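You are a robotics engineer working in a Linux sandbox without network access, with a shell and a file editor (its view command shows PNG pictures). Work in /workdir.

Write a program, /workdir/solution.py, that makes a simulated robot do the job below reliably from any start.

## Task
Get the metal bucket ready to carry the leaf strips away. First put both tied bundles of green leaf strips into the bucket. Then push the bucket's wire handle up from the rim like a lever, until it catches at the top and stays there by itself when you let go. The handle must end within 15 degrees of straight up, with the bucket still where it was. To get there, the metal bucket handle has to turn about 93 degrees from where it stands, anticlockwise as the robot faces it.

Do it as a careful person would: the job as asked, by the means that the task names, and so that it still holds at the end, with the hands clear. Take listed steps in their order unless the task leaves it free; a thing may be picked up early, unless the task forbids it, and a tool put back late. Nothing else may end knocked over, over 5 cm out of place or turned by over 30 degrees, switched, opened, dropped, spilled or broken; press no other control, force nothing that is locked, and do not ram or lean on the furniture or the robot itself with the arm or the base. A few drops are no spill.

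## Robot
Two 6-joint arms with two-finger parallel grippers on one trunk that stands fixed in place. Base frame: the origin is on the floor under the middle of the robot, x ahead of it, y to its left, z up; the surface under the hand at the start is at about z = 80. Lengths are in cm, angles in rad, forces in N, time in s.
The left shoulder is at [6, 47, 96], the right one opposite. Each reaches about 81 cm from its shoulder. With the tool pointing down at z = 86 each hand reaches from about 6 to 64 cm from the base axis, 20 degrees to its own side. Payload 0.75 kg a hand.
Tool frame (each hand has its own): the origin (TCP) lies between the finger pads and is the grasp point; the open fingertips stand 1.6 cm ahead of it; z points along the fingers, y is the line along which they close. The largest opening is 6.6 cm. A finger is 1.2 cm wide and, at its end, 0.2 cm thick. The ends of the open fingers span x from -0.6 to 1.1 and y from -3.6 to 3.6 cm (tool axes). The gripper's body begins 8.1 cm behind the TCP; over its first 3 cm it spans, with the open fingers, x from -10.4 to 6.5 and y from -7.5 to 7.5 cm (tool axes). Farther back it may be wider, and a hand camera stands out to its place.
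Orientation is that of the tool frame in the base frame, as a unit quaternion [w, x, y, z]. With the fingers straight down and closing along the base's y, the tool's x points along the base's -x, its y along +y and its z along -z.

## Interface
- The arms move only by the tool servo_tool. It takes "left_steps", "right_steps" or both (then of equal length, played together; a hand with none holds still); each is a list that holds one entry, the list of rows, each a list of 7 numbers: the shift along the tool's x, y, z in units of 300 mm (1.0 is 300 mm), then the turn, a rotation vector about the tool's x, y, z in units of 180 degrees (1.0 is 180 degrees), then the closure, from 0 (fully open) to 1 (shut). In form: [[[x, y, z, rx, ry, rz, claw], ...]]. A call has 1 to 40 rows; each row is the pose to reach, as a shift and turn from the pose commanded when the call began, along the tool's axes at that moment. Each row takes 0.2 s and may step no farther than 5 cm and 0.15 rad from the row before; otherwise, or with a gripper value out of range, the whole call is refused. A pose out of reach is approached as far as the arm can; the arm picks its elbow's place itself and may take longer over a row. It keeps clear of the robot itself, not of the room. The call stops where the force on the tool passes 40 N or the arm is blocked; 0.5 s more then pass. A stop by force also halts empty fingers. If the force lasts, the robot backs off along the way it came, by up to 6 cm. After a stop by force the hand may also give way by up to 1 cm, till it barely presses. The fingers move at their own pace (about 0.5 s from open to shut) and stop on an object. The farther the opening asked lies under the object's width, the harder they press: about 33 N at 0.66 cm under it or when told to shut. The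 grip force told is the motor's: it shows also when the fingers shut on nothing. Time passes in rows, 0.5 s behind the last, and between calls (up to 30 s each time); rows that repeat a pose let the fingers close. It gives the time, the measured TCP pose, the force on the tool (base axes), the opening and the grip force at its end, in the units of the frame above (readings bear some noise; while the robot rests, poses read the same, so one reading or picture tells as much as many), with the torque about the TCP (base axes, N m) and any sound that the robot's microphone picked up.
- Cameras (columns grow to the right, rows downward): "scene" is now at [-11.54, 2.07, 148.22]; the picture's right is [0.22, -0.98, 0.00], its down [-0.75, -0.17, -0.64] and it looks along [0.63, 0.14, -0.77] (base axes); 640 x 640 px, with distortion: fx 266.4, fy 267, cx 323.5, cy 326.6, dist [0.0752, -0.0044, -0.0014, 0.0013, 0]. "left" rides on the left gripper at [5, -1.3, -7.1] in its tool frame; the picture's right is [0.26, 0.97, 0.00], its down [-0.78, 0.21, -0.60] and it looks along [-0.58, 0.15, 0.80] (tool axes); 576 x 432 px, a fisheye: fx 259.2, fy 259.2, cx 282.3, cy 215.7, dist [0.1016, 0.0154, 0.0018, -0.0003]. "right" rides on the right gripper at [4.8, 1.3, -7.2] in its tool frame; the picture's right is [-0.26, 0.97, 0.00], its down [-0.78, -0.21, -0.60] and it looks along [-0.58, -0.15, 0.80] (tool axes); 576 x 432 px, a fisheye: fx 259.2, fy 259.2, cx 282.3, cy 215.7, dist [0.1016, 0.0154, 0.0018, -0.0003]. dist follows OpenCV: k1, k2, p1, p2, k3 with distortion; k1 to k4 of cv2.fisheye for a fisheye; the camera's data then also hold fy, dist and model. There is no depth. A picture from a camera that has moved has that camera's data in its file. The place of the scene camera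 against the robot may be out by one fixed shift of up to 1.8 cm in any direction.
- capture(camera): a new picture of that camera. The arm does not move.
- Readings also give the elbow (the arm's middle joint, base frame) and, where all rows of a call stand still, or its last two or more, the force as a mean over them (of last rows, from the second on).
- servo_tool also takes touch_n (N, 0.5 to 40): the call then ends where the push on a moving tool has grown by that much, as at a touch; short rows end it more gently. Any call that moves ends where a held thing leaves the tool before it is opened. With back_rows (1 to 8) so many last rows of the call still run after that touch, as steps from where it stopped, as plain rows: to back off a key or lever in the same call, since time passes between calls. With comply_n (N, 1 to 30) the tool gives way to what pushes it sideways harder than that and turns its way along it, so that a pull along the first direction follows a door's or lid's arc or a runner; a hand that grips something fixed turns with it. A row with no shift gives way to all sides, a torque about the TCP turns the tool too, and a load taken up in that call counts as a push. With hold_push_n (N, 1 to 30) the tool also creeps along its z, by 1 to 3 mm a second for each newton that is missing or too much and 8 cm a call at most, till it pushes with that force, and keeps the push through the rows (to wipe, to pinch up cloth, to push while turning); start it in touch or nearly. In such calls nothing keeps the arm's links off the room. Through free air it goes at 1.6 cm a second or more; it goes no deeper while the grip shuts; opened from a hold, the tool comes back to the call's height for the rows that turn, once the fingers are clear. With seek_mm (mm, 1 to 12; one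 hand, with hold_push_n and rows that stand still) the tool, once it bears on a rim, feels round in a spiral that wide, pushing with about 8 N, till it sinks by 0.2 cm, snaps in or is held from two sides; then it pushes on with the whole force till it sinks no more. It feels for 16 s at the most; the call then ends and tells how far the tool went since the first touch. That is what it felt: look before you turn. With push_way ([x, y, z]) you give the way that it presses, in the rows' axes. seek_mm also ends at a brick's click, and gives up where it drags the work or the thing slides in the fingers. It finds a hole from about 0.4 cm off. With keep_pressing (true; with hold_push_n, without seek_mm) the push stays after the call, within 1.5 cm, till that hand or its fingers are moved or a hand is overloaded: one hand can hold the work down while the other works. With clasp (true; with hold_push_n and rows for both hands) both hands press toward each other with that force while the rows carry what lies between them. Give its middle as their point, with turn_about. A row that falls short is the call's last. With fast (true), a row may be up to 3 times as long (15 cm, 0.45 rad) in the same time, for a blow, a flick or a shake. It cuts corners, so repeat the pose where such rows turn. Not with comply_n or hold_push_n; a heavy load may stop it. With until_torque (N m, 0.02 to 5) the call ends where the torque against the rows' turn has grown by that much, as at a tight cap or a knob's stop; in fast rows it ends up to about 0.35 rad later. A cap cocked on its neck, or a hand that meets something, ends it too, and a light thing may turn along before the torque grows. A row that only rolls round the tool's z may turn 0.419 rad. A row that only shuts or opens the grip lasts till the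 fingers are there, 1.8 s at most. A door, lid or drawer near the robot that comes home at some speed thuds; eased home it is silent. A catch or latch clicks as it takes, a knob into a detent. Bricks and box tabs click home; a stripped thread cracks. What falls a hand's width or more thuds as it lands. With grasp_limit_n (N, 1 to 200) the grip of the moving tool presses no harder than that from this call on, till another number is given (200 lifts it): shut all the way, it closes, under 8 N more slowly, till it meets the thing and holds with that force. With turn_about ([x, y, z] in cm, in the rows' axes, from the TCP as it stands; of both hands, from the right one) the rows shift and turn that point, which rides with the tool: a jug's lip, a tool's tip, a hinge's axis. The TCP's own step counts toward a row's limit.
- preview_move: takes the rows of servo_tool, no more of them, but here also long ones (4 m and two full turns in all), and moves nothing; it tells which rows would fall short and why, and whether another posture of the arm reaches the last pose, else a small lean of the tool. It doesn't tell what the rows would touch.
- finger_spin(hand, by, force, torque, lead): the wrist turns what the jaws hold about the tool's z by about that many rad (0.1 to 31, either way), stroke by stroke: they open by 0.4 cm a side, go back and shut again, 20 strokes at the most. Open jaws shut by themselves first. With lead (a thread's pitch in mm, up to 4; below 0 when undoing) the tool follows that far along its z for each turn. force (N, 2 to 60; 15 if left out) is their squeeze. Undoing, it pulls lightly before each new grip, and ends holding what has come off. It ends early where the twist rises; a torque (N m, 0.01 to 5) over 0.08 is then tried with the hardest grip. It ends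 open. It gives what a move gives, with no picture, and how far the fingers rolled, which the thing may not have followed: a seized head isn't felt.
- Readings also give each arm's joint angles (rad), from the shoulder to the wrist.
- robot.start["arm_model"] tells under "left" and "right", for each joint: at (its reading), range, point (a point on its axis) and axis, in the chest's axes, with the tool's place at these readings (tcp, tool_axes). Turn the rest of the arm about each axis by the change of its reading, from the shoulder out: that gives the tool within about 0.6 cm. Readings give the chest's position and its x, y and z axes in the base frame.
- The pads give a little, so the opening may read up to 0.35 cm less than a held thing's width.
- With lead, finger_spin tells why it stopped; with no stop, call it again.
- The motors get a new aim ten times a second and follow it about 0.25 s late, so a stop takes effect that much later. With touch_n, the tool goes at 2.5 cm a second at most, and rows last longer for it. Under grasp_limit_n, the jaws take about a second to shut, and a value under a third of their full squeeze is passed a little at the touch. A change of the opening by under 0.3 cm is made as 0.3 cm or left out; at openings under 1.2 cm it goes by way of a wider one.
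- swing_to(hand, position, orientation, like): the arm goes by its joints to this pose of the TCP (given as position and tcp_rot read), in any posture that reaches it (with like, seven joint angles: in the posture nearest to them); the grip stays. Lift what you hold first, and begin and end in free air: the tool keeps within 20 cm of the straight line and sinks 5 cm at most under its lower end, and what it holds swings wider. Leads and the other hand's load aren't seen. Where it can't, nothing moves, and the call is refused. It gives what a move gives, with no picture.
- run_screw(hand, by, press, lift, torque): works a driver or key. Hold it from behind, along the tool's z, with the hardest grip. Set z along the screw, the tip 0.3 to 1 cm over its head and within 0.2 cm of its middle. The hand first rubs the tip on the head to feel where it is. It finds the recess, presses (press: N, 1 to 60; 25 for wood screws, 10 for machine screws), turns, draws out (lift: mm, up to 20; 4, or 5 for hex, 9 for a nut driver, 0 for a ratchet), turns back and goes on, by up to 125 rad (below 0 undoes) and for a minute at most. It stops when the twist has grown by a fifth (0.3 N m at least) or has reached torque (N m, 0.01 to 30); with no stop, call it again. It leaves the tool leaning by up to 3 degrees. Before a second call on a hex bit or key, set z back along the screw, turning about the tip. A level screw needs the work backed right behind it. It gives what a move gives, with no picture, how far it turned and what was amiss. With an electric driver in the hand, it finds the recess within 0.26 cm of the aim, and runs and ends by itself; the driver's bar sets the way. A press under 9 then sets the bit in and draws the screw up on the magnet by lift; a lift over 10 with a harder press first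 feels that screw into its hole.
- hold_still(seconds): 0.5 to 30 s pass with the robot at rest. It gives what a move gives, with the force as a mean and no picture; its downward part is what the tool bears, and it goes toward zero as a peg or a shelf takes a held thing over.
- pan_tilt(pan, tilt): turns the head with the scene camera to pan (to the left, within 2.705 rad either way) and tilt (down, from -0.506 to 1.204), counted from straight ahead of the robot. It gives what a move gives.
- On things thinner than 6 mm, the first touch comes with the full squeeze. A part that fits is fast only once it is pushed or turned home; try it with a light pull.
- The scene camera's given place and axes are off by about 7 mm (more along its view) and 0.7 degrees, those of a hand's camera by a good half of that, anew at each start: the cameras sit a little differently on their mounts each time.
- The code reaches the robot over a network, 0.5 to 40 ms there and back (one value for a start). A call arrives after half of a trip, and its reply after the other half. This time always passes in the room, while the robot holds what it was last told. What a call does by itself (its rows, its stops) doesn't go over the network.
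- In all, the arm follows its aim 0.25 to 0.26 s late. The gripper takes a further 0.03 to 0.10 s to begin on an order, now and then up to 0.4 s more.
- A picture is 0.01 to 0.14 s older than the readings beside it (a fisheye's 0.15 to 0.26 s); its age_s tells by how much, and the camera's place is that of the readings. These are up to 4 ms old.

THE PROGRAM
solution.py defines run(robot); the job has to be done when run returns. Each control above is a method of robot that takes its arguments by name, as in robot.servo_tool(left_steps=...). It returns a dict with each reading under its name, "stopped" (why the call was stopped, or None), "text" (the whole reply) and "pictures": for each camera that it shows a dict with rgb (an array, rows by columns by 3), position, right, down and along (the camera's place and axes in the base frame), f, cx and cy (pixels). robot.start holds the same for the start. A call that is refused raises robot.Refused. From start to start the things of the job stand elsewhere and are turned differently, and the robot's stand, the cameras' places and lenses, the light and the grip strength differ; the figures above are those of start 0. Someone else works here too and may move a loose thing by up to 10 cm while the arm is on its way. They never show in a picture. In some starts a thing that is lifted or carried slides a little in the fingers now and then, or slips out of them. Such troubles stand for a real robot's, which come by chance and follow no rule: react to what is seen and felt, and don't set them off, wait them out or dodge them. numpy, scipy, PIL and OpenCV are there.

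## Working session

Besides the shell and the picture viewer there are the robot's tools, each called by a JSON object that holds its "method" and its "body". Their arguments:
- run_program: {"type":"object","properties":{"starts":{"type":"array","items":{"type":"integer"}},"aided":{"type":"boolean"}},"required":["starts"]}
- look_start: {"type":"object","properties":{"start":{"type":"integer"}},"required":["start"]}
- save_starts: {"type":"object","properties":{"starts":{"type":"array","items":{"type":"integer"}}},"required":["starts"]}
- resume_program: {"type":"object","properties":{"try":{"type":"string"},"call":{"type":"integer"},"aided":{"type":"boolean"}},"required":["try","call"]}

Start 0 reads:
time: 0.0
left_position: [30.0, 47.05, 115.75]
left_tcp_rot: [-0.004, 0.0, 1.0, 0.0]
left_force: [-0.6, 0.1, -0.1]
left_moment: [-0.03, 0.02, 0.02]
left_width: 6.59
left_finger_force: 0.0
left_joint angles: [-0.002, -0.337, 0.0, 1.588, 0.0, 1.901, -0.003]
left_elbow: [1.7, 46.99, 126.29]
right_position: [30.03, -46.94, 115.73]
right_tcp_rot: [-0.004, -0.003, 1.0, 0.002]
right_force: [0.6, 1.1, 0.0]
right_moment: [0.01, 0.01, -0.03]
right_width: 6.59
right_finger_force: 0.1
right_joint angles: [0.0, -0.335, 0.0, 1.588, 0.003, 1.899, -0.005]
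right_elbow: [1.72, -47.0, 126.28]
chest position: [-0.01, -0.01, 96.01]
chest axes: [[1.0, 0.0, 0.0], [0.0, 1.0, 0.0], [0.0, 0.0, 1.0]]
head pan, tilt: [0.223, 0.871]
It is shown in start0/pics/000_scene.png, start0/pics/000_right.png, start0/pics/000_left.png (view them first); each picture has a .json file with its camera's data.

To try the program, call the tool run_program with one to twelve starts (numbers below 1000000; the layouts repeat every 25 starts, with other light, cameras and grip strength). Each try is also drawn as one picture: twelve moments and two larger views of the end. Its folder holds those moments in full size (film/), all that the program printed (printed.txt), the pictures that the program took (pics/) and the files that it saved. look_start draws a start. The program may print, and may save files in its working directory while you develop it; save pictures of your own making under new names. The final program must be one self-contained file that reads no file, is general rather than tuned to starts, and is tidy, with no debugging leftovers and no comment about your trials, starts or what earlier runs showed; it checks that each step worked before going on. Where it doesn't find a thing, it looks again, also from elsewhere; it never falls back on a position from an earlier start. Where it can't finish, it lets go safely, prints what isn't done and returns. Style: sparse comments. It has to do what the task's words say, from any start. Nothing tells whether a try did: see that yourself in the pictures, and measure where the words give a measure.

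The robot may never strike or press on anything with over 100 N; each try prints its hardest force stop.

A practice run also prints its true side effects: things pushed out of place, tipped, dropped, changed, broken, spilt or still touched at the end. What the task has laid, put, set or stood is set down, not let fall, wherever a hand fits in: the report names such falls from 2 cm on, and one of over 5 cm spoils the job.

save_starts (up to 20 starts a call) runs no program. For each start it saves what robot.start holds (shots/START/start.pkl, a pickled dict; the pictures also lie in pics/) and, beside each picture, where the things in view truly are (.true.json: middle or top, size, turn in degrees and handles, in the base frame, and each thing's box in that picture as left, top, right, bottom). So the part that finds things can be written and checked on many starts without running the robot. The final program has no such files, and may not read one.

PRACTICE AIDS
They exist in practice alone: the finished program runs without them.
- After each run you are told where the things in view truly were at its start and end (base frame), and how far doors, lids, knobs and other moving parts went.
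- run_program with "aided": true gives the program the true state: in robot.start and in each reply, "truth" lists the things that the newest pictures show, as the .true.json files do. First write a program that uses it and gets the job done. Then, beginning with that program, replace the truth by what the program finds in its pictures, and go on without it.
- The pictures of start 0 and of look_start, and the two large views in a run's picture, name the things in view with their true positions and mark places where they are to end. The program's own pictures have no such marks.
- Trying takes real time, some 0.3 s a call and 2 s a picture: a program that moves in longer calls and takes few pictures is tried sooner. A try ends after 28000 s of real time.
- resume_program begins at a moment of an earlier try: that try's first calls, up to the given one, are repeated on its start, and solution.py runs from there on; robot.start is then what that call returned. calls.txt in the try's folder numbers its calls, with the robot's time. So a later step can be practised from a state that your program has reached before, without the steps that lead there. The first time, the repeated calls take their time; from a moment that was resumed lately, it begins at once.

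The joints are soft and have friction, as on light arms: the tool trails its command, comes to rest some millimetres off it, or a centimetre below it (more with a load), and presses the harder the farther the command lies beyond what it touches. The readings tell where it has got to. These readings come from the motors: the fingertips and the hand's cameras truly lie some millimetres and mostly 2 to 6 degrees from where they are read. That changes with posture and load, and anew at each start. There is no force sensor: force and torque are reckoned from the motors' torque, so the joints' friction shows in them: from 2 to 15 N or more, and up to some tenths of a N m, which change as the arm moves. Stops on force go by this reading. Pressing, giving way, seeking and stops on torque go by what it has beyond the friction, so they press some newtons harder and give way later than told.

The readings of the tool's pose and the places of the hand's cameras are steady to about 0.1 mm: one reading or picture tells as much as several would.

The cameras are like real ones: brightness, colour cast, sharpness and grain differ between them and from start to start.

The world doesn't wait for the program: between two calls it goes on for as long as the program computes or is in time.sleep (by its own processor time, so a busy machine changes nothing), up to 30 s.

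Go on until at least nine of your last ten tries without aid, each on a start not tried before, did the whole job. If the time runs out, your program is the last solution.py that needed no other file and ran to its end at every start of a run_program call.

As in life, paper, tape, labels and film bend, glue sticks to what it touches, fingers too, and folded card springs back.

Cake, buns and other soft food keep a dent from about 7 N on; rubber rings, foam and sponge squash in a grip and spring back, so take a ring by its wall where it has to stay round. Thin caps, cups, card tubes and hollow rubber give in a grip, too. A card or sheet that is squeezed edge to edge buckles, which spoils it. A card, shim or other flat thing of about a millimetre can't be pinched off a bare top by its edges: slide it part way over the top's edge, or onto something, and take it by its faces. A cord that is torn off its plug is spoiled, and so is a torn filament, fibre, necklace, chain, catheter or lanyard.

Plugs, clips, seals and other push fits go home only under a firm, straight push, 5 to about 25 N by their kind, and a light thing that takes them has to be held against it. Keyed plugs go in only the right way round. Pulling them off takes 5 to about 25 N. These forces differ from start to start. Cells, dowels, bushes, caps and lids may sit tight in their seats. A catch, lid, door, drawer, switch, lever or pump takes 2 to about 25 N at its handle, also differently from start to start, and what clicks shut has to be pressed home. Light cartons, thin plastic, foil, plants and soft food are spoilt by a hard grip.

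```bash
cd /workdir; ls -laR . | head -50; cat start0/pics/*.json; nproc; python3 -V; pip list 2>/dev/null
```

```text
.:
total 16
drwxr-xr-x  4 agent agent 4096 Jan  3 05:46 .
drwxr-xr-x 22 root  root  4096 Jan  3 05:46 ..
drwxr-xr-x  2 agent agent 4096 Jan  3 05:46 pics
drwxr-xr-x  3 agent agent 4096 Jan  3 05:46 start0

./pics:
total 8
drwxr-xr-x 2 agent agent 4096 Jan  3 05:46 .
drwxr-xr-x 4 agent agent 4096 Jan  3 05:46 ..

./start0:
total 12
drwxr-xr-x 3 agent agent 4096 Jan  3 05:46 .
drwxr-xr-x 4 agent agent 4096 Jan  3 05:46 ..
drwxr-xr-x 2 agent agent 4096 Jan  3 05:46 pics

./start0/pics:
total 1256
drwxr-xr-x 2 agent agent   4096 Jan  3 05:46 .
drwxr-xr-x 3 agent agent   4096 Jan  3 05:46 ..
-rw-r--r-- 1 agent agent    271 Jan  1  1970 000_left.json
-rw-r--r-- 1 agent agent 308780 Jan  1  1970 000_left.png
-rw-r--r-- 1 agent agent    273 Jan  1  1970 000_right.json
-rw-r--r-- 1 agent agent 358779 Jan  1  1970 000_right.png
-rw-r--r-- 1 agent agent    273 Jan  1  1970 000_scene.json
-rw-r--r-- 1 agent agent 591579 Jan  1  1970 000_scene.png
{"position": [25.05, 45.73, 122.89], "right": [-0.2547, 0.967, 0.0024], "down": [0.7826, 0.2046, 0.5879], "along": [0.5679, 0.1516, -0.8089], "f": 259.2, "cx": 282.3, "cy": 215.7, "fy": 259.2, "dist": [0.1016, 0.0154, 0.0018, -0.0003], "model": "fisheye", "age_s": 0.186}{"position": [25.44, -45.76, 123.1], "right": [0.252, 0.9677, -0.0007], "down": [0.7829, -0.2034, 0.5879], "along": [0.5688, -0.1487, -0.8089], "f": 259.2, "cx": 282.3, "cy": 215.7, "fy": 259.2, "dist": [0.1016, 0.0154, 0.0018, -0.0003], "model": "fisheye", "age_s": 0.207}{"position": [-11.54, 2.07, 148.22], "right": [0.2208, -0.9753, 0.0], "down": [-0.7461, -0.1689, -0.644], "along": [0.6281, 0.1422, -0.765], "f": 266.4, "cx": 323.5, "cy": 326.6, "fy": 267.0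, "dist": [0.0752, -0.0044, -0.0014, 0.0013, 0], "model": "radial", "age_s": 0.051}2
Python 3.13.15
```

View /workdir/start0/pics/000_scene.png

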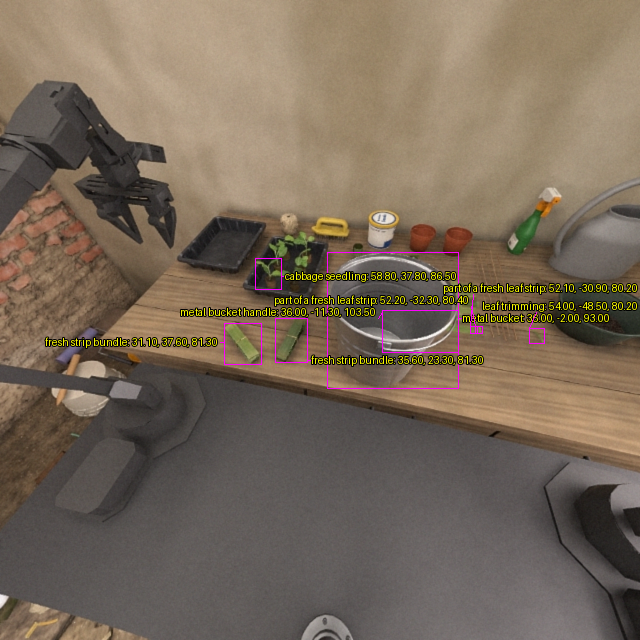

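View /workdir/start0/pics/000_right.png

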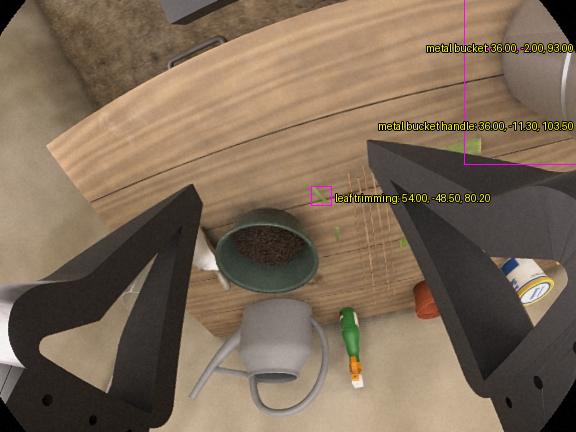

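View /workdir/start0/pics/000_left.png

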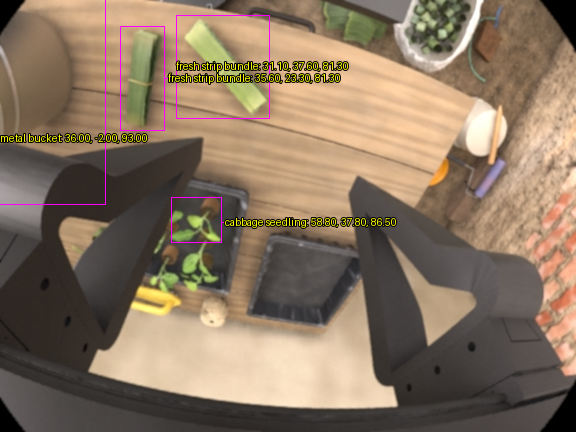

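{"method": "save_starts", "body": {"starts": [0,1,2,3,4,5,6,7,8,9,10,11,12]}}

```text
shots/0: start.pkl, pics/000_scene.true.json, pics/000_right.true.json, pics/000_left.true.json
shots/1: start.pkl, pics/000_scene.true.json, pics/000_right.true.json, pics/000_left.true.json
shots/2: start.pkl, pics/000_scene.true.json, pics/000_right.true.json, pics/000_left.true.json
shots/3: start.pkl, pics/000_scene.true.json, pics/000_right.true.json, pics/000_left.true.json
shots/4: start.pkl, pics/000_scene.true.json, pics/000_right.true.json, pics/000_left.true.json
shots/5: start.pkl, pics/000_scene.true.json, pics/000_right.true.json, pics/000_left.true.json
shots/6: start.pkl, pics/000_scene.true.json, pics/000_right.true.json, pics/000_left.true.json
shots/7: start.pkl, pics/000_scene.true.json, pics/000_right.true.json, pics/000_left.true.json
shots/8: start.pkl, pics/000_scene.true.json, pics/000_right.true.json, pics/000_left.true.json
shots/9: start.pkl, pics/000_scene.true.json, pics/000_right.true.json, pics/000_left.true.json
shots/10: start.pkl, pics/000_scene.true.json, pics/000_right.true.json, pics/000_left.true.json
shots/11: start.pkl, pics/000_scene.true.json, pics/000_right.true.json, pics/000_left.true.json
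shots/12: start.pkl, pics/000_scene.true.json, pics/000_right.true.json, pics/000_left.true.json
```

```bash
cd /workdir; ls -R shots | head -40; cat shots/0/pics/*scene*.true.json; python3 -c "
import cv2,scipy,numpy,PIL;print(cv2.__version__,scipy.__version__,numpy.__version__)
import pickle
d=pickle.load(open('shots/0/start.pkl','rb'))
for k,v in d.items():
    if k!='pictures': print(k,repr(v))
    else:
        for c,p in v.items(): print(c,{a:(b if a!='rgb' else b.shape) for a,b in p.items()})
"
```

```text
shots:
0
1
10
11
12
2
3
4
5
6
7
8
9

shots/0:
pics
start.pkl

shots/0/pics:
000_left.json
000_left.png
000_left.true.json
000_right.json
000_right.png
000_right.true.json
000_scene.json
000_scene.png
000_scene.true.json

shots/1:
pics
start.pkl

shots/1/pics:
000_left.json
000_left.png
000_left.true.json
000_right.json
000_right.png
{"time_s": 0.0, "things": [{"name": "fresh strip bundle", "centre": [31.1, 37.6, 81.3], "size": [16.0, 3.6, 2.6], "yaw": -129.0, "tilt": 0, "foot_top_z": [80.0, 82.6], "box": [224, 323, 261, 364]}, {"name": "metal bucket", "centre": [36.0, -2.0, 93.0], "size": [28.0, 27.6, 26.0], "yaw": 0.0, "tilt": 0, "foot_top_z": [80.0, 106.0], "box": [327, 252, 458, 388]}, {"name": "fresh strip bundle", "centre": [35.6, 23.3, 81.3], "size": [16.0, 3.6, 2.6], "yaw": 173.0, "tilt": 0, "foot_top_z": [80.0, 82.6], "box": [275, 318, 307, 362]}, {"name": "metal bucket handle", "centre": [36.0, -11.3, 103.5], "handles": [[36.0, -16.6, 103.2]], "moves": "turns", "axis": [1.0, 0.0, 0.0], "pivot": [36.0, -2.0, 104.0], "now": 93.0, "shut_open": [93.0, -93.0], "box": [382, 310, 458, 352]}, {"name": "leaf trimming", "centre": [54.0, -48.5, 80.2], "size": [5.6, 0.9, 0.5], "yaw": 25.0, "tilt": 0, "foot_top_z": [80.0, 80.5], "box": [529, 328, 544, 343]}, {"name":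 "part of a fresh leaf strip", "centre": [52.2, -32.3, 80.4], "moves": "turns", "axis": [1.0, 0.05, 0.0], "pivot": [52.2, -31.6, 80.3], "now": -3.8, "shut_open": [0.0, 45.0], "box": [475, 326, 482, 333]}, {"name": "cabbage seedling", "centre": [58.8, 37.8, 86.5], "size": [5.0, 8.2, 12.5], "yaw": 0.0, "tilt": 0, "foot_top_z": [80.3, 92.8], "box": [255, 258, 281, 289]}, {"name": "part of a fresh leaf strip", "centre": [52.1, -30.9, 80.2], "moves": "turns", "axis": [1.0, 0.05, 0.0], "pivot": [52.1, -30.2, 80.1], "now": -3.8, "shut_open": [0.0, 45.0], "box": [470, 326, 477, 333]}]}4.12.0 1.16.1 2.3.5
stopped None
text 'time: 0.0\nleft_position: [30.0, 47.05, 115.75]\nleft_tcp_rot: [-0.004, 0.0, 1.0, 0.0]\nleft_force: [-0.6, 0.1, -0.1]\nleft_moment: [-0.03, 0.02, 0.02]\nleft_width: 6.59\nleft_finger_force: 0.0\nleft_joint angles: [-0.002, -0.337, 0.0, 1.588, 0.0, 1.901, -0.003]\nleft_elbow: [1.7, 46.99, 126.29]\nright_position: [30.03, -46.94, 115.73]\nright_tcp_rot: [-0.004, -0.003, 1.0, 0.002]\nright_force: [0.6, 1.1, 0.0]\nright_moment: [0.01, 0.01, -0.03]\nright_width: 6.59\nright_finger_force: 0.1\nright_joint angles: [0.0, -0.335, 0.0, 1.588, 0.003, 1.899, -0.005]\nright_elbow: [1.72, -47.0, 126.28]\nchest position: [-0.01, -0.01, 96.01]\nchest axes: [[1.0, 0.0, 0.0], [0.0, 1.0, 0.0], [0.0, 0.0, 1.0]]\nhead pan, tilt: [0.223, 0.871]'
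time 0.0
left_position [30.0, 47.05, 115.75]
left_tcp_rot [-0.004, 0.0, 1.0, 0.0]
left_force [-0.6, 0.1, -0.1]
left_moment [-0.03, 0.02, 0.02]
left_width 6.59
left_finger_force 0.0
left_joint angles [-0.002, -0.337, 0.0, 1.588, 0.0, 1.901, -0.003]
left_elbow [1.7, 46.99, 126.29]
right_position [30.03, -46.94, 115.73]
right_tcp_rot [-0.004, -0.003, 1.0, 0.002]
right_force [0.6, 1.1, 0.0]
right_moment [0.01, 0.01, -0.03]
right_width 6.59
right_finger_force 0.1
right_joint angles [0.0, -0.335, 0.0, 1.588, 0.003, 1.899, -0.005]
right_elbow [1.72, -47.0, 126.28]
chest position [-0.01, -0.01, 96.01]
chest axes [[1.0, 0.0, 0.0], [0.0, 1.0, 0.0], [0.0, 0.0, 1.0]]
head pan, tilt [0.223, 0.871]
scene {'position': array([-11.54,   2.07, 148.22]), 'right': array([ 0.2208, -0.9753,  0.    ]), 'down': array([-0.7461, -0.1689, -0.644 ]), 'along': array([ 0.6281,  0.1422, -0.765 ]), 'f': 266.4, 'cx': 323.5, 'cy': 326.6, 'fy': 267.0, 'dist': array([ 0.0752, -0.0044, -0.0014,  0.0013,  0.    ]), 'model': 'radial', 'age_s': 0.051, 'rgb': (640, 640, 3)}
right {'position': array([ 25.44, -45.76, 123.1 ]), 'right': array([ 2.520e-01,  9.677e-01, -7.000e-04]), 'down': array([ 0.7829, -0.2034,  0.5879]), 'along': array([ 0.5688, -0.1487, -0.8089]), 'f': 259.2, 'cx': 282.3, 'cy': 215.7, 'fy': 259.2, 'dist': array([ 0.1016,  0.0154,  0.0018, -0.0003]), 'model': 'fisheye', 'age_s': 0.207, 'rgb': (432, 576, 3)}
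left {'position': array([ 25.05,  45.73, 122.89]), 'right': array([-0.2547,  0.967 ,  0.0024]), 'down': array([0.7826, 0.2046, 0.5879]), 'along': array([ 0.5679,  0.1516, -0.8089]), 'f': 259.2, 'cx': 282.3, 'cy': 215.7, 'fy': 259.2, 'dist': array([ 0.1016,  0.0154,  0.0018, -0.0003]), 'model': 'fisheye', 'age_s': 0.186, 'rgb': (432, 576, 3)}
arm_model {'left': {'at': [-0.00209, -0.3365, 0.0, 1.58755, 0.0, 1.90031, -0.00332], 'range': [[-3.05433, 3.05433], [-1.81514, 1.22173], [0.0, 0.0], [0.03491, 3.10669], [-3.05433, 3.05433], [-1.8326, 2.19911], [-3.05433, 3.05433]], 'point': [[6.0, 47.0, -4.81], [6.0, 47.0, 0.0], [6.0, 47.0, 0.0], [1.72, 46.99, 30.28], [20.7, 47.03, 36.57], [30.2, 47.05, 39.71], [30.09, 47.05, 29.24]], 'axis': [[0.0, 0.0, -1.0], [-0.002, 1.0, 0.0], [0.0, 0.0, 0.0], [-0.002, 1.0, 0.0], [-0.9493, -0.0019, -0.3143], [-0.002, 1.0, 0.0], [0.0098, 0.0001, 1.0]], 'slides': [False, False, False, False, False, False, False], 'tcp': [30.01, 47.05, 19.74], 'tool_axes': [[-1.0, 0.0004, 0.009], [0.0004, 1.0, -0.0001], [-0.009, -0.0001, -1.0]]}, 'right': {'at': [0.00017, -0.3358, 0.0, 1.58738, 0.00279, 1.89927, -0.00471], 'range': [[-3.05433, 3.05433], [-1.81514, 1.22173], [0.0, 0.0], [0.03491, 3.10669], [-3.05433, 3.05433], [-1.8326, 2.19911], [-3.05433, 3.05433]], 'point': [[6.0, -47.0, -4.8], [6.0, -47.0, 0.0], [6.0, -47.0, 0.0], [1.74, -47.0, 30.29], [20.73, -47.0, 36.56], [30.22, -47.0, 39.7], [30.12, -46.97, 29.23]], 'axis': [[0.0, 0.0, 1.0], [-0.0001, 1.0, 0.0], [0.0, 0.0, 0.0], [-0.0001, 1.0, 0.0], [0.9495, 0.0001, 0.3138], [-0.001, 1.0, 0.0027], [-0.0092, 0.0027, -1.0]], 'slides': [False, False, False, False, False, False, False], 'tcp': [30.04, -46.94, 19.73], 'tool_axes': [[-1.0, -0.0049, 0.0084], [-0.0049, 1.0, 0.0027], [-0.0084, 0.0027, -1.0]]}}
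```

{"method": "save_starts", "body": {"starts": [13,14,15,16,17,18,19,20,21,22,23,24]}}

```text
shots/13: start.pkl, pics/000_scene.true.json, pics/000_right.true.json, pics/000_left.true.json
shots/14: start.pkl, pics/000_scene.true.json, pics/000_right.true.json, pics/000_left.true.json
shots/15: start.pkl, pics/000_scene.true.json, pics/000_right.true.json, pics/000_left.true.json
shots/16: start.pkl, pics/000_scene.true.json, pics/000_right.true.json, pics/000_left.true.json
shots/17: start.pkl, pics/000_scene.true.json, pics/000_right.true.json, pics/000_left.true.json
shots/18: start.pkl, pics/000_scene.true.json, pics/000_right.true.json, pics/000_left.true.json
shots/19: start.pkl, pics/000_scene.true.json, pics/000_right.true.json, pics/000_left.true.json
shots/20: start.pkl, pics/000_scene.true.json, pics/000_right.true.json, pics/000_left.true.json
shots/21: start.pkl, pics/000_scene.true.json, pics/000_right.true.json, pics/000_left.true.json
shots/22: start.pkl, pics/000_scene.true.json, pics/000_right.true.json, pics/000_left.true.json
shots/23: start.pkl, pics/000_scene.true.json, pics/000_right.true.json, pics/000_left.true.json
shots/24: start.pkl, pics/000_scene.true.json, pics/000_right.true.json, pics/000_left.true.json
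```

```bash
cd /workdir; cat > summ.py <<'E'
import json,pickle,sys,glob,os
for s in sorted(int(x) for x in os.listdir('shots')):
    d=pickle.load(open(f'shots/{s}/start.pkl','rb'))
    th={}
    for f in glob.glob(f'shots/{s}/pics/*.true.json'):
        for t in json.load(open(f))['things']:
            th[(t['name'],tuple(t.get('centre',t.get('top'))))]=t
    print('==',s,d['left_position'],d['right_position'],d['head pan, tilt'],d['pictures']['scene']['position'],d['chest position'])
    for k,t in sorted(th.items()):
        if 'bundle' in k[0] or 'bucket' in k[0]:
            print('   ',{a:b for a,b in t.items() if a!='box'})
    print('    other',[(k[0][:12],k[1]) for k in th if not('bundle' in k[0] or 'bucket' in k[0])])
E
python3 summ.py
```

```text
== 0 [30.0, 47.05, 115.75] [30.03, -46.94, 115.73] [0.223, 0.871] [-11.54   2.07 148.22] [-0.01, -0.01, 96.01]
    {'name': 'fresh strip bundle', 'centre': [31.1, 37.6, 81.3], 'size': [16.0, 3.6, 2.6], 'yaw': -129.0, 'tilt': 0, 'foot_top_z': [80.0, 82.6]}
    {'name': 'fresh strip bundle', 'centre': [35.6, 23.3, 81.3], 'size': [16.0, 3.6, 2.6], 'yaw': 173.0, 'tilt': 0, 'foot_top_z': [80.0, 82.6]}
    {'name': 'metal bucket', 'centre': [36.0, -2.0, 93.0], 'size': [28.0, 27.6, 26.0], 'yaw': 0.0, 'tilt': 0, 'foot_top_z': [80.0, 106.0]}
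    {'name': 'metal bucket handle', 'centre': [36.0, -11.3, 103.5], 'handles': [[36.0, -16.6, 103.2]], 'moves': 'turns', 'axis': [1.0, 0.0, 0.0], 'pivot': [36.0, -2.0, 104.0], 'now': 93.0, 'shut_open': [93.0, -93.0]}
    other [('leaf trimmin', (54.0, -48.5, 80.2)), ('part of a fr', (52.2, -32.3, 80.4)), ('cabbage seed', (58.8, 37.8, 86.5)), ('part of a fr', (52.1, -30.9, 80.2))]
== 1 [30.04, 47.08, 115.78] [30.04, -46.99, 115.72] [0.14, 0.805] [-10.94   1.38 148.87] [-0.01, -0.0, 96.02]
    {'name': 'fresh strip bundle', 'centre': [37.0, 41.7, 81.3], 'size': [16.0, 3.6, 2.6], 'yaw': 161.0, 'tilt': 0, 'foot_top_z': [80.0, 82.6]}
    {'name': 'fresh strip bundle', 'centre': [44.1, 16.6, 81.3], 'size': [16.0, 3.6, 2.6], 'yaw': -170.0, 'tilt': 0, 'foot_top_z': [80.0, 82.6]}
    {'name': 'metal bucket', 'centre': [36.0, -2.0, 93.0], 'size': [28.0, 27.6, 26.0], 'yaw': 0.0, 'tilt': 0, 'foot_top_z': [80.0, 106.0]}
    {'name': 'metal bucket handle', 'centre': [36.0, -11.3, 103.5], 'handles': [[36.0, -16.6, 103.2]], 'moves': 'turns', 'axis': [1.0, 0.0, 0.0], 'pivot': [36.0, -2.0, 104.0], 'now': 93.0, 'shut_open': [93.0, -93.0]}
    other [('leaf trimmin', (54.0, -48.5, 80.2)), ('part of a fr', (52.2, -32.3, 80.4)), ('cabbage seed', (58.8, 37.8, 86.5))]
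== 2 [30.04, 47.04, 115.78] [30.06, -46.95, 115.76] [0.253, 0.749] [-10.82   2.55 149.42] [0.02, -0.01, 96.0]
    {'name': 'fresh strip bundle', 'centre': [36.7, 32.1, 81.3], 'size': [16.0, 3.6, 2.6], 'yaw': -150.0, 'tilt': 0, 'foot_top_z': [80.0, 82.6]}
    {'name': 'fresh strip bundle', 'centre': [42.1, 16.6, 81.3], 'size': [16.0, 3.6, 2.6], 'yaw': -174.0, 'tilt': 0, 'foot_top_z': [80.0, 82.6]}
    {'name': 'metal bucket', 'centre': [36.0, -2.0, 93.0], 'size': [28.0, 27.6, 26.0], 'yaw': 0.0, 'tilt': 0, 'foot_top_z': [80.0, 106.0]}
    {'name': 'metal bucket handle', 'centre': [36.0, -11.3, 103.5], 'handles': [[36.0, -16.6, 103.2]], 'moves': 'turns', 'axis': [1.0, 0.0, 0.0], 'pivot': [36.0, -2.0, 104.0], 'now': 93.0, 'shut_open': [93.0, -93.0]}
    other [('leaf trimmin', (54.0, -48.5, 80.2)), ('part of a fr', (52.2, -32.3, 80.4)), ('cabbage seed', (58.8, 37.8, 86.5)), ('part of a fr', (52.1, -30.9, 80.2))]
== 3 [30.01, 46.94, 115.8] [30.01, -46.97, 115.81] [0.113, 0.775] [-10.71   1.13 149.15] [0.01, -0.02, 96.01]
    {'name': 'fresh strip bundle', 'centre': [34.6, 33.5, 81.3], 'size': [16.0, 3.6, 2.6], 'yaw': 105.0, 'tilt': 0, 'foot_top_z': [80.0, 82.6]}
    {'name': 'fresh strip bundle', 'centre': [46.0, 27.8, 81.3], 'size': [16.0, 3.6, 2.6], 'yaw': -98.0, 'tilt': 0, 'foot_top_z': [80.0, 82.6]}
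    {'name': 'metal bucket', 'centre': [36.0, -2.0, 93.0], 'size': [28.0, 27.6, 26.0], 'yaw': 0.0, 'tilt': 0, 'foot_top_z': [80.0, 106.0]}
    {'name': 'metal bucket handle', 'centre': [36.0, -11.3, 103.5], 'handles': [[36.0, -16.6, 103.2]], 'moves': 'turns', 'axis': [1.0, 0.0, 0.0], 'pivot': [36.0, -2.0, 104.0], 'now': 93.0, 'shut_open': [93.0, -93.0]}
    other [('leaf trimmin', (54.0, -48.5, 80.2)), ('part of a fr', (52.2, -32.3, 80.4)), ('part of a fr', (52.1, -30.9, 80.2))]
== 4 [30.0, 47.03, 115.73] [30.01, -46.97, 115.81] [0.079, 0.922] [-11.72   0.7  147.75] [0.0, 0.01, 96.01]
    {'name': 'fresh strip bundle', 'centre': [44.3, 19.7, 81.3], 'size': [16.0, 3.6, 2.6], 'yaw': 170.0, 'tilt': 0, 'foot_top_z': [80.0, 82.6]}
    {'name': 'fresh strip bundle', 'centre': [44.3, 35.5, 81.3], 'size': [16.0, 3.6, 2.6], 'yaw': 28.0, 'tilt': 0, 'foot_top_z': [80.0, 82.6]}
    {'name': 'metal bucket', 'centre': [41.0, -7.0, 93.0], 'size': [28.0, 27.6, 26.0], 'yaw': 0.0, 'tilt': 0, 'foot_top_z': [80.0, 106.0]}
    {'name': 'metal bucket handle', 'centre': [41.0, -16.3, 103.5], 'handles': [[41.0, -21.6, 103.2]], 'moves': 'turns', 'axis': [1.0, 0.0, 0.0], 'pivot': [41.0, -7.0, 104.0], 'now': 93.0, 'shut_open': [93.0, -93.0]}
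    other []
== 5 [29.97, 47.02, 115.79] [30.03, -47.03, 115.76] [0.283, 0.873] [-11.69   2.62 148.21] [-0.02, 0.0, 95.99]
    {'name': 'fresh strip bundle', 'centre': [46.8, 41.4, 81.3], 'size': [16.0, 3.6, 2.6], 'yaw': -129.0, 'tilt': 0, 'foot_top_z': [80.0, 82.6]}
    {'name': 'fresh strip bundle', 'centre': [47.3, 26.8, 81.3], 'size': [16.0, 3.6, 2.6], 'yaw': -173.0, 'tilt': 0, 'foot_top_z': [80.0, 82.6]}
    {'name': 'metal bucket', 'centre': [46.0, 3.0, 93.0], 'size': [28.0, 27.6, 26.0], 'yaw': 0.0, 'tilt': 0, 'foot_top_z': [80.0, 106.0]}
    {'name': 'metal bucket handle', 'centre': [46.0, -6.3, 103.5], 'handles': [[46.0, -11.6, 103.2]], 'moves': 'turns', 'axis': [1.0, 0.0, 0.0], 'pivot': [46.0, 3.0, 104.0], 'now': 93.0, 'shut_open': [93.0, -93.0]}
    other []
== 6 [30.03, 47.0, 115.75] [29.99, -46.98, 115.8] [0.129, 0.719] [-10.39   1.33 149.74] [0.0, -0.01, 95.99]
    {'name': 'fresh strip bundle', 'centre': [38.8, 36.6, 81.3], 'size': [16.0, 3.6, 2.6], 'yaw': 25.0, 'tilt': 0, 'foot_top_z': [80.0, 82.6]}
    {'name': 'fresh strip bundle', 'centre': [42.6, 21.9, 81.3], 'size': [16.0, 3.6, 2.6], 'yaw': -67.0, 'tilt': 0, 'foot_top_z': [80.0, 82.6]}
    {'name': 'metal bucket', 'centre': [41.0, -2.0, 93.0], 'size': [28.0, 27.6, 26.0], 'yaw': 0.0, 'tilt': 0, 'foot_top_z': [80.0, 106.0]}
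    {'name': 'metal bucket handle', 'centre': [41.0, -11.3, 103.5], 'handles': [[41.0, -16.6, 103.2]], 'moves': 'turns', 'axis': [1.0, 0.0, 0.0], 'pivot': [41.0, -2.0, 104.0], 'now': 93.0, 'shut_open': [93.0, -93.0]}
    other []
== 7 [30.01, 46.97, 115.76] [30.01, -47.05, 115.8] [0.23, 0.892] [-11.7    2.12 148.04] [-0.0, -0.01, 95.99]
    {'name': 'fresh strip bundle', 'centre': [34.8, 45.1, 81.3], 'size': [16.0, 3.6, 2.6], 'yaw': 80.0, 'tilt': 0, 'foot_top_z': [80.0, 82.6]}
    {'name': 'fresh strip bundle', 'centre': [38.3, 25.7, 81.3], 'size': [16.0, 3.6, 2.6], 'yaw': 128.0, 'tilt': 0, 'foot_top_z': [80.0, 82.6]}
    {'name': 'metal bucket', 'centre': [36.0, 3.0, 93.0], 'size': [28.0, 27.6, 26.0], 'yaw': 0.0, 'tilt': 0, 'foot_top_z': [80.0, 106.0]}
    {'name': 'metal bucket handle', 'centre': [36.0, -6.3, 103.5], 'handles': [[36.0, -11.6, 103.2]], 'moves': 'turns', 'axis': [1.0, 0.0, 0.0], 'pivot': [36.0, 3.0, 104.0], 'now': 93.0, 'shut_open': [93.0, -93.0]}
    other [('leaf trimmin', (54.0, -43.5, 80.2)), ('cabbage seed', (58.8, 42.8, 86.5))]
== 8 [30.03, 46.95, 115.72] [30.03, -47.03, 115.84] [0.194, 0.799] [-10.99   1.89 148.91] [0.01, 0.02, 96.01]
    {'name': 'fresh strip bundle', 'centre': [40.1, 32.7, 81.3], 'size': [16.0, 3.6, 2.6], 'yaw': 105.0, 'tilt': 0, 'foot_top_z': [80.0, 82.6]}
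    {'name': 'fresh strip bundle', 'centre': [45.0, 21.0, 81.3], 'size': [16.0, 3.6, 2.6], 'yaw': 0.0, 'tilt': 0, 'foot_top_z': [80.0, 82.6]}
    {'name': 'metal bucket', 'centre': [41.0, -2.0, 93.0], 'size': [28.0, 27.6, 26.0], 'yaw': 0.0, 'tilt': 0, 'foot_top_z': [80.0, 106.0]}
    {'name': 'metal bucket handle', 'centre': [41.0, -11.3, 103.5], 'handles': [[41.0, -16.6, 103.2]], 'moves': 'turns', 'axis': [1.0, 0.0, 0.0], 'pivot': [41.0, -2.0, 104.0], 'now': 93.0, 'shut_open': [93.0, -93.0]}
    other []
== 9 [30.07, 47.08, 115.74] [30.04, -46.95, 115.79] [0.168, 0.757] [-10.68   1.69 149.34] [0.0, -0.03, 96.0]
    {'name': 'fresh strip bundle', 'centre': [34.9, 40.3, 81.3], 'size': [16.0, 3.6, 2.6], 'yaw': -36.0, 'tilt': 0, 'foot_top_z': [80.0, 82.6]}
    {'name': 'fresh strip bundle', 'centre': [39.4, 20.6, 81.3], 'size': [16.0, 3.6, 2.6], 'yaw': -37.0, 'tilt': 0, 'foot_top_z': [80.0, 82.6]}
    {'name': 'metal bucket', 'centre': [41.0, -2.0, 93.0], 'size': [28.0, 27.6, 26.0], 'yaw': 0.0, 'tilt': 0, 'foot_top_z': [80.0, 106.0]}
    {'name': 'metal bucket handle', 'centre': [41.0, -11.3, 103.5], 'handles': [[41.0, -16.6, 103.2]], 'moves': 'turns', 'axis': [1.0, 0.0, 0.0], 'pivot': [41.0, -2.0, 104.0], 'now': 93.0, 'shut_open': [93.0, -93.0]}
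    other []
== 10 [30.01, 47.03, 115.79] [30.0, -47.02, 115.8] [0.044, 0.81] [-10.89   0.42 148.81] [0.01, 0.02, 96.0]
    {'name': 'fresh strip bundle', 'centre': [40.6, 18.5, 81.3], 'size': [16.0, 3.6, 2.6], 'yaw': 2.0, 'tilt': 0, 'foot_top_z': [80.0, 82.6]}
    {'name': 'fresh strip bundle', 'centre': [41.1, 36.7, 81.3], 'size': [16.0, 3.6, 2.6], 'yaw': 93.0, 'tilt': 0, 'foot_top_z': [80.0, 82.6]}
    {'name': 'metal bucket', 'centre': [41.0, -2.0, 93.0], 'size': [28.0, 27.6, 26.0], 'yaw': 0.0, 'tilt': 0, 'foot_top_z': [80.0, 106.0]}
    {'name': 'metal bucket handle', 'centre': [41.0, -11.3, 103.5], 'handles': [[41.0, -16.6, 103.2]], 'moves': 'turns', 'axis': [1.0, 0.0, 0.0], 'pivot': [41.0, -2.0, 104.0], 'now': 93.0, 'shut_open': [93.0, -93.0]}
    other []
== 11 [30.05, 46.97, 115.72] [30.05, -46.98, 115.74] [0.108, 0.634] [ -9.92   1.16 150.64] [-0.01, -0.01, 96.01]
    {'name': 'fresh strip bundle', 'centre': [42.2, 25.4, 81.3], 'size': [16.0, 3.6, 2.6], 'yaw': 44.0, 'tilt': 0, 'foot_top_z': [80.0, 82.6]}
    {'name': 'fresh strip bundle', 'centre': [50.5, 42.3, 81.3], 'size': [16.0, 3.6, 2.6], 'yaw': 93.0, 'tilt': 0, 'foot_top_z': [80.0, 82.6]}
    {'name': 'metal bucket', 'centre': [46.0, 3.0, 93.0], 'size': [28.0, 27.6, 26.0], 'yaw': 0.0, 'tilt': 0, 'foot_top_z': [80.0, 106.0]}
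    {'name': 'metal bucket handle', 'centre': [46.0, -6.3, 103.5], 'handles': [[46.0, -11.6, 103.2]], 'moves': 'turns', 'axis': [1.0, 0.0, 0.0], 'pivot': [46.0, 3.0, 104.0], 'now': 93.0, 'shut_open': [93.0, -93.0]}
    other []
== 12 [29.98, 46.98, 115.71] [30.01, -46.97, 115.73] [0.175, 0.791] [-10.9    1.73 149.01] [-0.01, 0.0, 95.98]
    {'name': 'fresh strip bundle', 'centre': [41.7, 23.0, 81.3], 'size': [16.0, 3.6, 2.6], 'yaw': -170.0, 'tilt': 0, 'foot_top_z': [80.0, 82.6]}
    {'name': 'fresh strip bundle', 'centre': [47.2, 33.3, 81.3], 'size': [16.0, 3.6, 2.6], 'yaw': -16.0, 'tilt': 0, 'foot_top_z': [80.0, 82.6]}
    {'name': 'metal bucket', 'centre': [46.0, -2.0, 93.0], 'size': [28.0, 27.6, 26.0], 'yaw': 0.0, 'tilt': 0, 'foot_top_z': [80.0, 106.0]}
    {'name': 'metal bucket handle', 'centre': [46.0, -11.3, 103.5], 'handles': [[46.0, -16.6, 103.2]], 'moves': 'turns', 'axis': [1.0, 0.0, 0.0], 'pivot': [46.0, -2.0, 104.0], 'now': 93.0, 'shut_open': [93.0, -93.0]}
    other []
== 13 [30.04, 47.01, 115.75] [30.04, -46.99, 115.75] [0.208, 0.948] [-12.08   1.81 147.53] [0.01, -0.01, 96.0]
    {'name': 'fresh strip bundle', 'centre': [35.8, 16.8, 81.3], 'size': [16.0, 3.6, 2.6], 'yaw': 173.0, 'tilt': 0, 'foot_top_z': [80.0, 82.6]}
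    {'name': 'fresh strip bundle', 'centre': [38.6, 41.1, 81.3], 'size': [16.0, 3.6, 2.6], 'yaw': -87.0, 'tilt': 0, 'foot_top_z': [80.0, 82.6]}
    {'name': 'metal bucket', 'centre': [41.0, -2.0, 93.0], 'size': [28.0, 27.6, 26.0], 'yaw': 0.0, 'tilt': 0, 'foot_top_z': [80.0, 106.0]}
    {'name': 'metal bucket handle', 'centre': [41.0, -11.3, 103.5], 'handles': [[41.0, -16.6, 103.2]], 'moves': 'turns', 'axis': [1.0, 0.0, 0.0], 'pivot': [41.0, -2.0, 104.0], 'now': 93.0, 'shut_open': [93.0, -93.0]}
    other []
== 14 [30.01, 46.96, 115.78] [30.02, -46.99, 115.74] [0.047, 0.874] [-11.34   0.43 148.19] [-0.01, 0.02, 96.01]
    {'name': 'fresh strip bundle', 'centre': [38.8, 31.1, 81.3], 'size': [16.0, 3.6, 2.6], 'yaw': 174.0, 'tilt': 0, 'foot_top_z': [80.0, 82.6]}
    {'name': 'fresh strip bundle', 'centre': [42.9, 12.6, 81.3], 'size': [16.0, 3.6, 2.6], 'yaw': -174.0, 'tilt': 0, 'foot_top_z': [80.0, 82.6]}
    {'name': 'metal bucket', 'centre': [41.0, -12.0, 93.0], 'size': [28.0, 27.6, 26.0], 'yaw': 0.0, 'tilt': 0, 'foot_top_z': [80.0, 106.0]}
    {'name': 'metal bucket handle', 'centre': [41.0, -21.3, 103.5], 'handles': [[41.0, -26.6, 103.2]], 'moves': 'turns', 'axis': [1.0, 0.0, 0.0], 'pivot': [41.0, -12.0, 104.0], 'now': 93.0, 'shut_open': [93.0, -93.0]}
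    other [('part of a fr', (57.2, -42.3, 80.4))]
== 15 [30.01, 47.06, 115.78] [30.03, -47.05, 115.8] [0.188, 0.857] [-11.38   1.79 148.36] [-0.02, -0.0, 96.0]
    {'name': 'fresh strip bundle', 'centre': [37.3, 29.0, 81.3], 'size': [16.0, 3.6, 2.6], 'yaw': 10.0, 'tilt': 0, 'foot_top_z': [80.0, 82.6]}
    {'name': 'fresh strip bundle', 'centre': [40.4, 17.6, 81.3], 'size': [16.0, 3.6, 2.6], 'yaw': 12.0, 'tilt': 0, 'foot_top_z': [80.0, 82.6]}
    {'name': 'metal bucket', 'centre': [41.0, -2.0, 93.0], 'size': [28.0, 27.6, 26.0], 'yaw': 0.0, 'tilt': 0, 'foot_top_z': [80.0, 106.0]}
    {'name': 'metal bucket handle', 'centre': [41.0, -11.3, 103.5], 'handles': [[41.0, -16.6, 103.2]], 'moves': 'turns', 'axis': [1.0, 0.0, 0.0], 'pivot': [41.0, -2.0, 104.0], 'now': 93.0, 'shut_open': [93.0, -93.0]}
    other []
== 16 [30.0, 46.99, 115.79] [30.02, -46.98, 115.74] [0.271, 0.956] [-12.28   2.34 147.45] [0.01, 0.01, 96.01]
    {'name': 'fresh strip bundle', 'centre': [28.9, 46.2, 81.3], 'size': [16.0, 3.6, 2.6], 'yaw': 11.0, 'tilt': 0, 'foot_top_z': [80.0, 82.6]}
    {'name': 'fresh strip bundle', 'centre': [35.1, 24.4, 81.3], 'size': [16.0, 3.6, 2.6], 'yaw': 20.0, 'tilt': 0, 'foot_top_z': [80.0, 82.6]}
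    {'name': 'metal bucket', 'centre': [36.0, 3.0, 93.0], 'size': [28.0, 27.6, 26.0], 'yaw': 0.0, 'tilt': 0, 'foot_top_z': [80.0, 106.0]}
    {'name': 'metal bucket handle', 'centre': [36.0, -6.3, 103.5], 'handles': [[36.0, -11.6, 103.2]], 'moves': 'turns', 'axis': [1.0, 0.0, 0.0], 'pivot': [36.0, 3.0, 104.0], 'now': 93.0, 'shut_open': [93.0, -93.0]}
    other [('leaf trimmin', (54.0, -43.5, 80.2)), ('cabbage seed', (58.8, 42.8, 86.5))]
== 17 [30.04, 47.0, 115.76] [29.99, -46.99, 115.73] [0.169, 0.929] [-11.87   1.51 147.69] [-0.01, 0.0, 96.0]
    {'name': 'fresh strip bundle', 'centre': [38.4, 24.7, 81.3], 'size': [16.0, 3.6, 2.6], 'yaw': -152.0, 'tilt': 0, 'foot_top_z': [80.0, 82.6]}
    {'name': 'fresh strip bundle', 'centre': [43.0, 39.9, 81.3], 'size': [16.0, 3.6, 2.6], 'yaw': 113.0, 'tilt': 0, 'foot_top_z': [80.0, 82.6]}
    {'name': 'metal bucket', 'centre': [36.0, 3.0, 93.0], 'size': [28.0, 27.6, 26.0], 'yaw': 0.0, 'tilt': 0, 'foot_top_z': [80.0, 106.0]}
    {'name': 'metal bucket handle', 'centre': [36.0, -6.3, 103.5], 'handles': [[36.0, -11.6, 103.2]], 'moves': 'turns', 'axis': [1.0, 0.0, 0.0], 'pivot': [36.0, 3.0, 104.0], 'now': 93.0, 'shut_open': [93.0, -93.0]}
    other [('leaf trimmin', (54.0, -43.5, 80.2)), ('cabbage seed', (58.8, 42.8, 86.5))]
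== 18 [30.02, 47.02, 115.74] [30.01, -47.01, 115.71] [0.216, 0.764] [-10.82   2.18 149.27] [-0.01, -0.01, 96.0]
    {'name': 'fresh strip bundle', 'centre': [41.4, 35.4, 81.3], 'size': [16.0, 3.6, 2.6], 'yaw': -62.0, 'tilt': 0, 'foot_top_z': [80.0, 82.6]}
    {'name': 'fresh strip bundle', 'centre': [45.8, 19.3, 81.3], 'size': [16.0, 3.6, 2.6], 'yaw': 166.0, 'tilt': 0, 'foot_top_z': [80.0, 82.6]}
    {'name': 'metal bucket', 'centre': [41.0, -2.0, 93.0], 'size': [28.0, 27.6, 26.0], 'yaw': 0.0, 'tilt': 0, 'foot_top_z': [80.0, 106.0]}
    {'name': 'metal bucket handle', 'centre': [41.0, -11.3, 103.5], 'handles': [[41.0, -16.6, 103.2]], 'moves': 'turns', 'axis': [1.0, 0.0, 0.0], 'pivot': [41.0, -2.0, 104.0], 'now': 93.0, 'shut_open': [93.0, -93.0]}
    other []
== 19 [30.07, 46.96, 115.78] [29.99, -46.97, 115.78] [0.218, 0.833] [-11.27   2.09 148.59] [0.0, 0.0, 96.0]
    {'name': 'fresh strip bundle', 'centre': [29.9, 28.5, 81.3], 'size': [16.0, 3.6, 2.6], 'yaw': -80.0, 'tilt': 0, 'foot_top_z': [80.0, 82.6]}
    {'name': 'fresh strip bundle', 'centre': [42.8, 41.3, 81.3], 'size': [16.0, 3.6, 2.6], 'yaw': -54.0, 'tilt': 0, 'foot_top_z': [80.0, 82.6]}
    {'name': 'metal bucket', 'centre': [36.0, 3.0, 93.0], 'size': [28.0, 27.6, 26.0], 'yaw': 0.0, 'tilt': 0, 'foot_top_z': [80.0, 106.0]}
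    {'name': 'metal bucket handle', 'centre': [36.0, -6.3, 103.5], 'handles': [[36.0, -11.6, 103.2]], 'moves': 'turns', 'axis': [1.0, 0.0, 0.0], 'pivot': [36.0, 3.0, 104.0], 'now': 93.0, 'shut_open': [93.0, -93.0]}
    other [('leaf trimmin', (54.0, -43.5, 80.2)), ('cabbage seed', (58.8, 42.8, 86.5))]
== 20 [30.02, 47.04, 115.74] [30.02, -47.01, 115.74] [0.239, 0.885] [-11.67   2.19 148.1 ] [0.01, 0.0, 96.02]
    {'name': 'fresh strip bundle', 'centre': [36.5, 43.3, 81.3], 'size': [16.0, 3.6, 2.6], 'yaw': 140.0, 'tilt': 0, 'foot_top_z': [80.0, 82.6]}
    {'name': 'fresh strip bundle', 'centre': [37.7, 23.8, 81.3], 'size': [16.0, 3.6, 2.6], 'yaw': 177.0, 'tilt': 0, 'foot_top_z': [80.0, 82.6]}
    {'name': 'metal bucket', 'centre': [41.0, -2.0, 93.0], 'size': [28.0, 27.6, 26.0], 'yaw': 0.0, 'tilt': 0, 'foot_top_z': [80.0, 106.0]}
    {'name': 'metal bucket handle', 'centre': [41.0, -11.3, 103.5], 'handles': [[41.0, -16.6, 103.2]], 'moves': 'turns', 'axis': [1.0, 0.0, 0.0], 'pivot': [41.0, -2.0, 104.0], 'now': 93.0, 'shut_open': [93.0, -93.0]}
    other []
== 21 [30.07, 47.01, 115.75] [30.03, -47.03, 115.77] [0.127, 0.909] [-11.66   1.15 147.88] [0.01, -0.0, 95.99]
    {'name': 'fresh strip bundle', 'centre': [35.7, 37.1, 81.3], 'size': [16.0, 3.6, 2.6], 'yaw': -53.0, 'tilt': 0, 'foot_top_z': [80.0, 82.6]}
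    {'name': 'fresh strip bundle', 'centre': [39.4, 22.1, 81.3], 'size': [16.0, 3.6, 2.6], 'yaw': 28.0, 'tilt': 0, 'foot_top_z': [80.0, 82.6]}
    {'name': 'metal bucket', 'centre': [41.0, -2.0, 93.0], 'size': [28.0, 27.6, 26.0], 'yaw': 0.0, 'tilt': 0, 'foot_top_z': [80.0, 106.0]}
    {'name': 'metal bucket handle', 'centre': [41.0, -11.3, 103.5], 'handles': [[41.0, -16.6, 103.2]], 'moves': 'turns', 'axis': [1.0, 0.0, 0.0], 'pivot': [41.0, -2.0, 104.0], 'now': 93.0, 'shut_open': [93.0, -93.0]}
    other []
== 22 [30.02, 46.98, 115.76] [30.05, -47.02, 115.75] [0.227, 0.766] [-10.85   2.28 149.25] [-0.0, -0.0, 96.0]
    {'name': 'fresh strip bundle', 'centre': [31.5, 42.6, 81.3], 'size': [16.0, 3.6, 2.6], 'yaw': 104.0, 'tilt': 0, 'foot_top_z': [80.0, 82.6]}
    {'name': 'fresh strip bundle', 'centre': [47.2, 28.5, 81.3], 'size': [16.0, 3.6, 2.6], 'yaw': -90.0, 'tilt': 0, 'foot_top_z': [80.0, 82.6]}
    {'name': 'metal bucket', 'centre': [36.0, -2.0, 93.0], 'size': [28.0, 27.6, 26.0], 'yaw': 0.0, 'tilt': 0, 'foot_top_z': [80.0, 106.0]}
    {'name': 'metal bucket handle', 'centre': [36.0, -11.3, 103.5], 'handles': [[36.0, -16.6, 103.2]], 'moves': 'turns', 'axis': [1.0, 0.0, 0.0], 'pivot': [36.0, -2.0, 104.0], 'now': 93.0, 'shut_open': [93.0, -93.0]}
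    other [('leaf trimmin', (54.0, -48.5, 80.2)), ('part of a fr', (52.2, -32.3, 80.4)), ('cabbage seed', (58.8, 37.8, 86.5)), ('part of a fr', (52.1, -30.9, 80.2))]
== 23 [29.98, 46.95, 115.8] [29.97, -47.0, 115.76] [0.045, 0.942] [-11.86   0.4  147.58] [0.01, 0.0, 96.0]
    {'name': 'fresh strip bundle', 'centre': [31.4, 33.6, 81.3], 'size': [16.0, 3.6, 2.6], 'yaw': 64.0, 'tilt': 0, 'foot_top_z': [80.0, 82.6]}
    {'name': 'fresh strip bundle', 'centre': [33.0, 18.9, 81.3], 'size': [16.0, 3.6, 2.6], 'yaw': -176.0, 'tilt': 0, 'foot_top_z': [80.0, 82.6]}
    {'name': 'metal bucket', 'centre': [36.0, -2.0, 93.0], 'size': [28.0, 27.6, 26.0], 'yaw': 0.0, 'tilt': 0, 'foot_top_z': [80.0, 106.0]}
    {'name': 'metal bucket handle', 'centre': [36.0, -11.3, 103.5], 'handles': [[36.0, -16.6, 103.2]], 'moves': 'turns', 'axis': [1.0, 0.0, 0.0], 'pivot': [36.0, -2.0, 104.0], 'now': 93.0, 'shut_open': [93.0, -93.0]}
    other [('leaf trimmin', (54.0, -48.5, 80.2)), ('part of a fr', (52.2, -32.3, 80.4)), ('cabbage seed', (58.8, 37.8, 86.5)), ('part of a fr', (52.1, -30.9, 80.2))]
== 24 [30.03, 46.97, 115.84] [30.04, -47.03, 115.71] [0.255, 0.731] [-10.71   2.59 149.6 ] [0.01, -0.01, 96.01]
    {'name': 'fresh strip bundle', 'centre': [40.0, 47.2, 81.3], 'size': [16.0, 3.6, 2.6], 'yaw': -102.0, 'tilt': 0, 'foot_top_z': [80.0, 82.6]}
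    {'name': 'fresh strip bundle', 'centre': [40.3, 29.0, 81.3], 'size': [16.0, 3.6, 2.6], 'yaw': 168.0, 'tilt': 0, 'foot_top_z': [80.0, 82.6]}
    {'name': 'metal bucket', 'centre': [46.0, 3.0, 93.0], 'size': [28.0, 27.6, 26.0], 'yaw': 0.0, 'tilt': 0, 'foot_top_z': [80.0, 106.0]}
    {'name': 'metal bucket handle', 'centre': [46.0, -6.3, 103.5], 'handles': [[46.0, -11.6, 103.2]], 'moves': 'turns', 'axis': [1.0, 0.0, 0.0], 'pivot': [46.0, 3.0, 104.0], 'now': 93.0, 'shut_open': [93.0, -93.0]}
    other []
```

```bash
cd /workdir; mkdir -p v; python3 -c "
import pickle,numpy as np,cv2
ims=[]
for s in range(25):
    d=pickle.load(open(f'shots/{s}/start.pkl','rb'))
    im=d['pictures']['scene']['rgb'][180:460,130:530].copy()
    cv2.putText(im,str(s),(5,20),0,0.7,(255,255,0),2)
    ims.append(im)
g=np.vstack([np.hstack(ims[i*5:i*5+5]) for i in range(5)])
cv2.imwrite('v/all.png',g[...,::-1])
d=pickle.load(open(f'shots/0/start.pkl','rb'))
im=d['pictures']['scene']['rgb'][220:420,200:500]
cv2.imwrite('v/z.png',cv2.resize(im,None,fx=4,fy=4,interpolation=cv2.INTER_CUBIC)[...,::-1])
"
```

```text
(no output)
```

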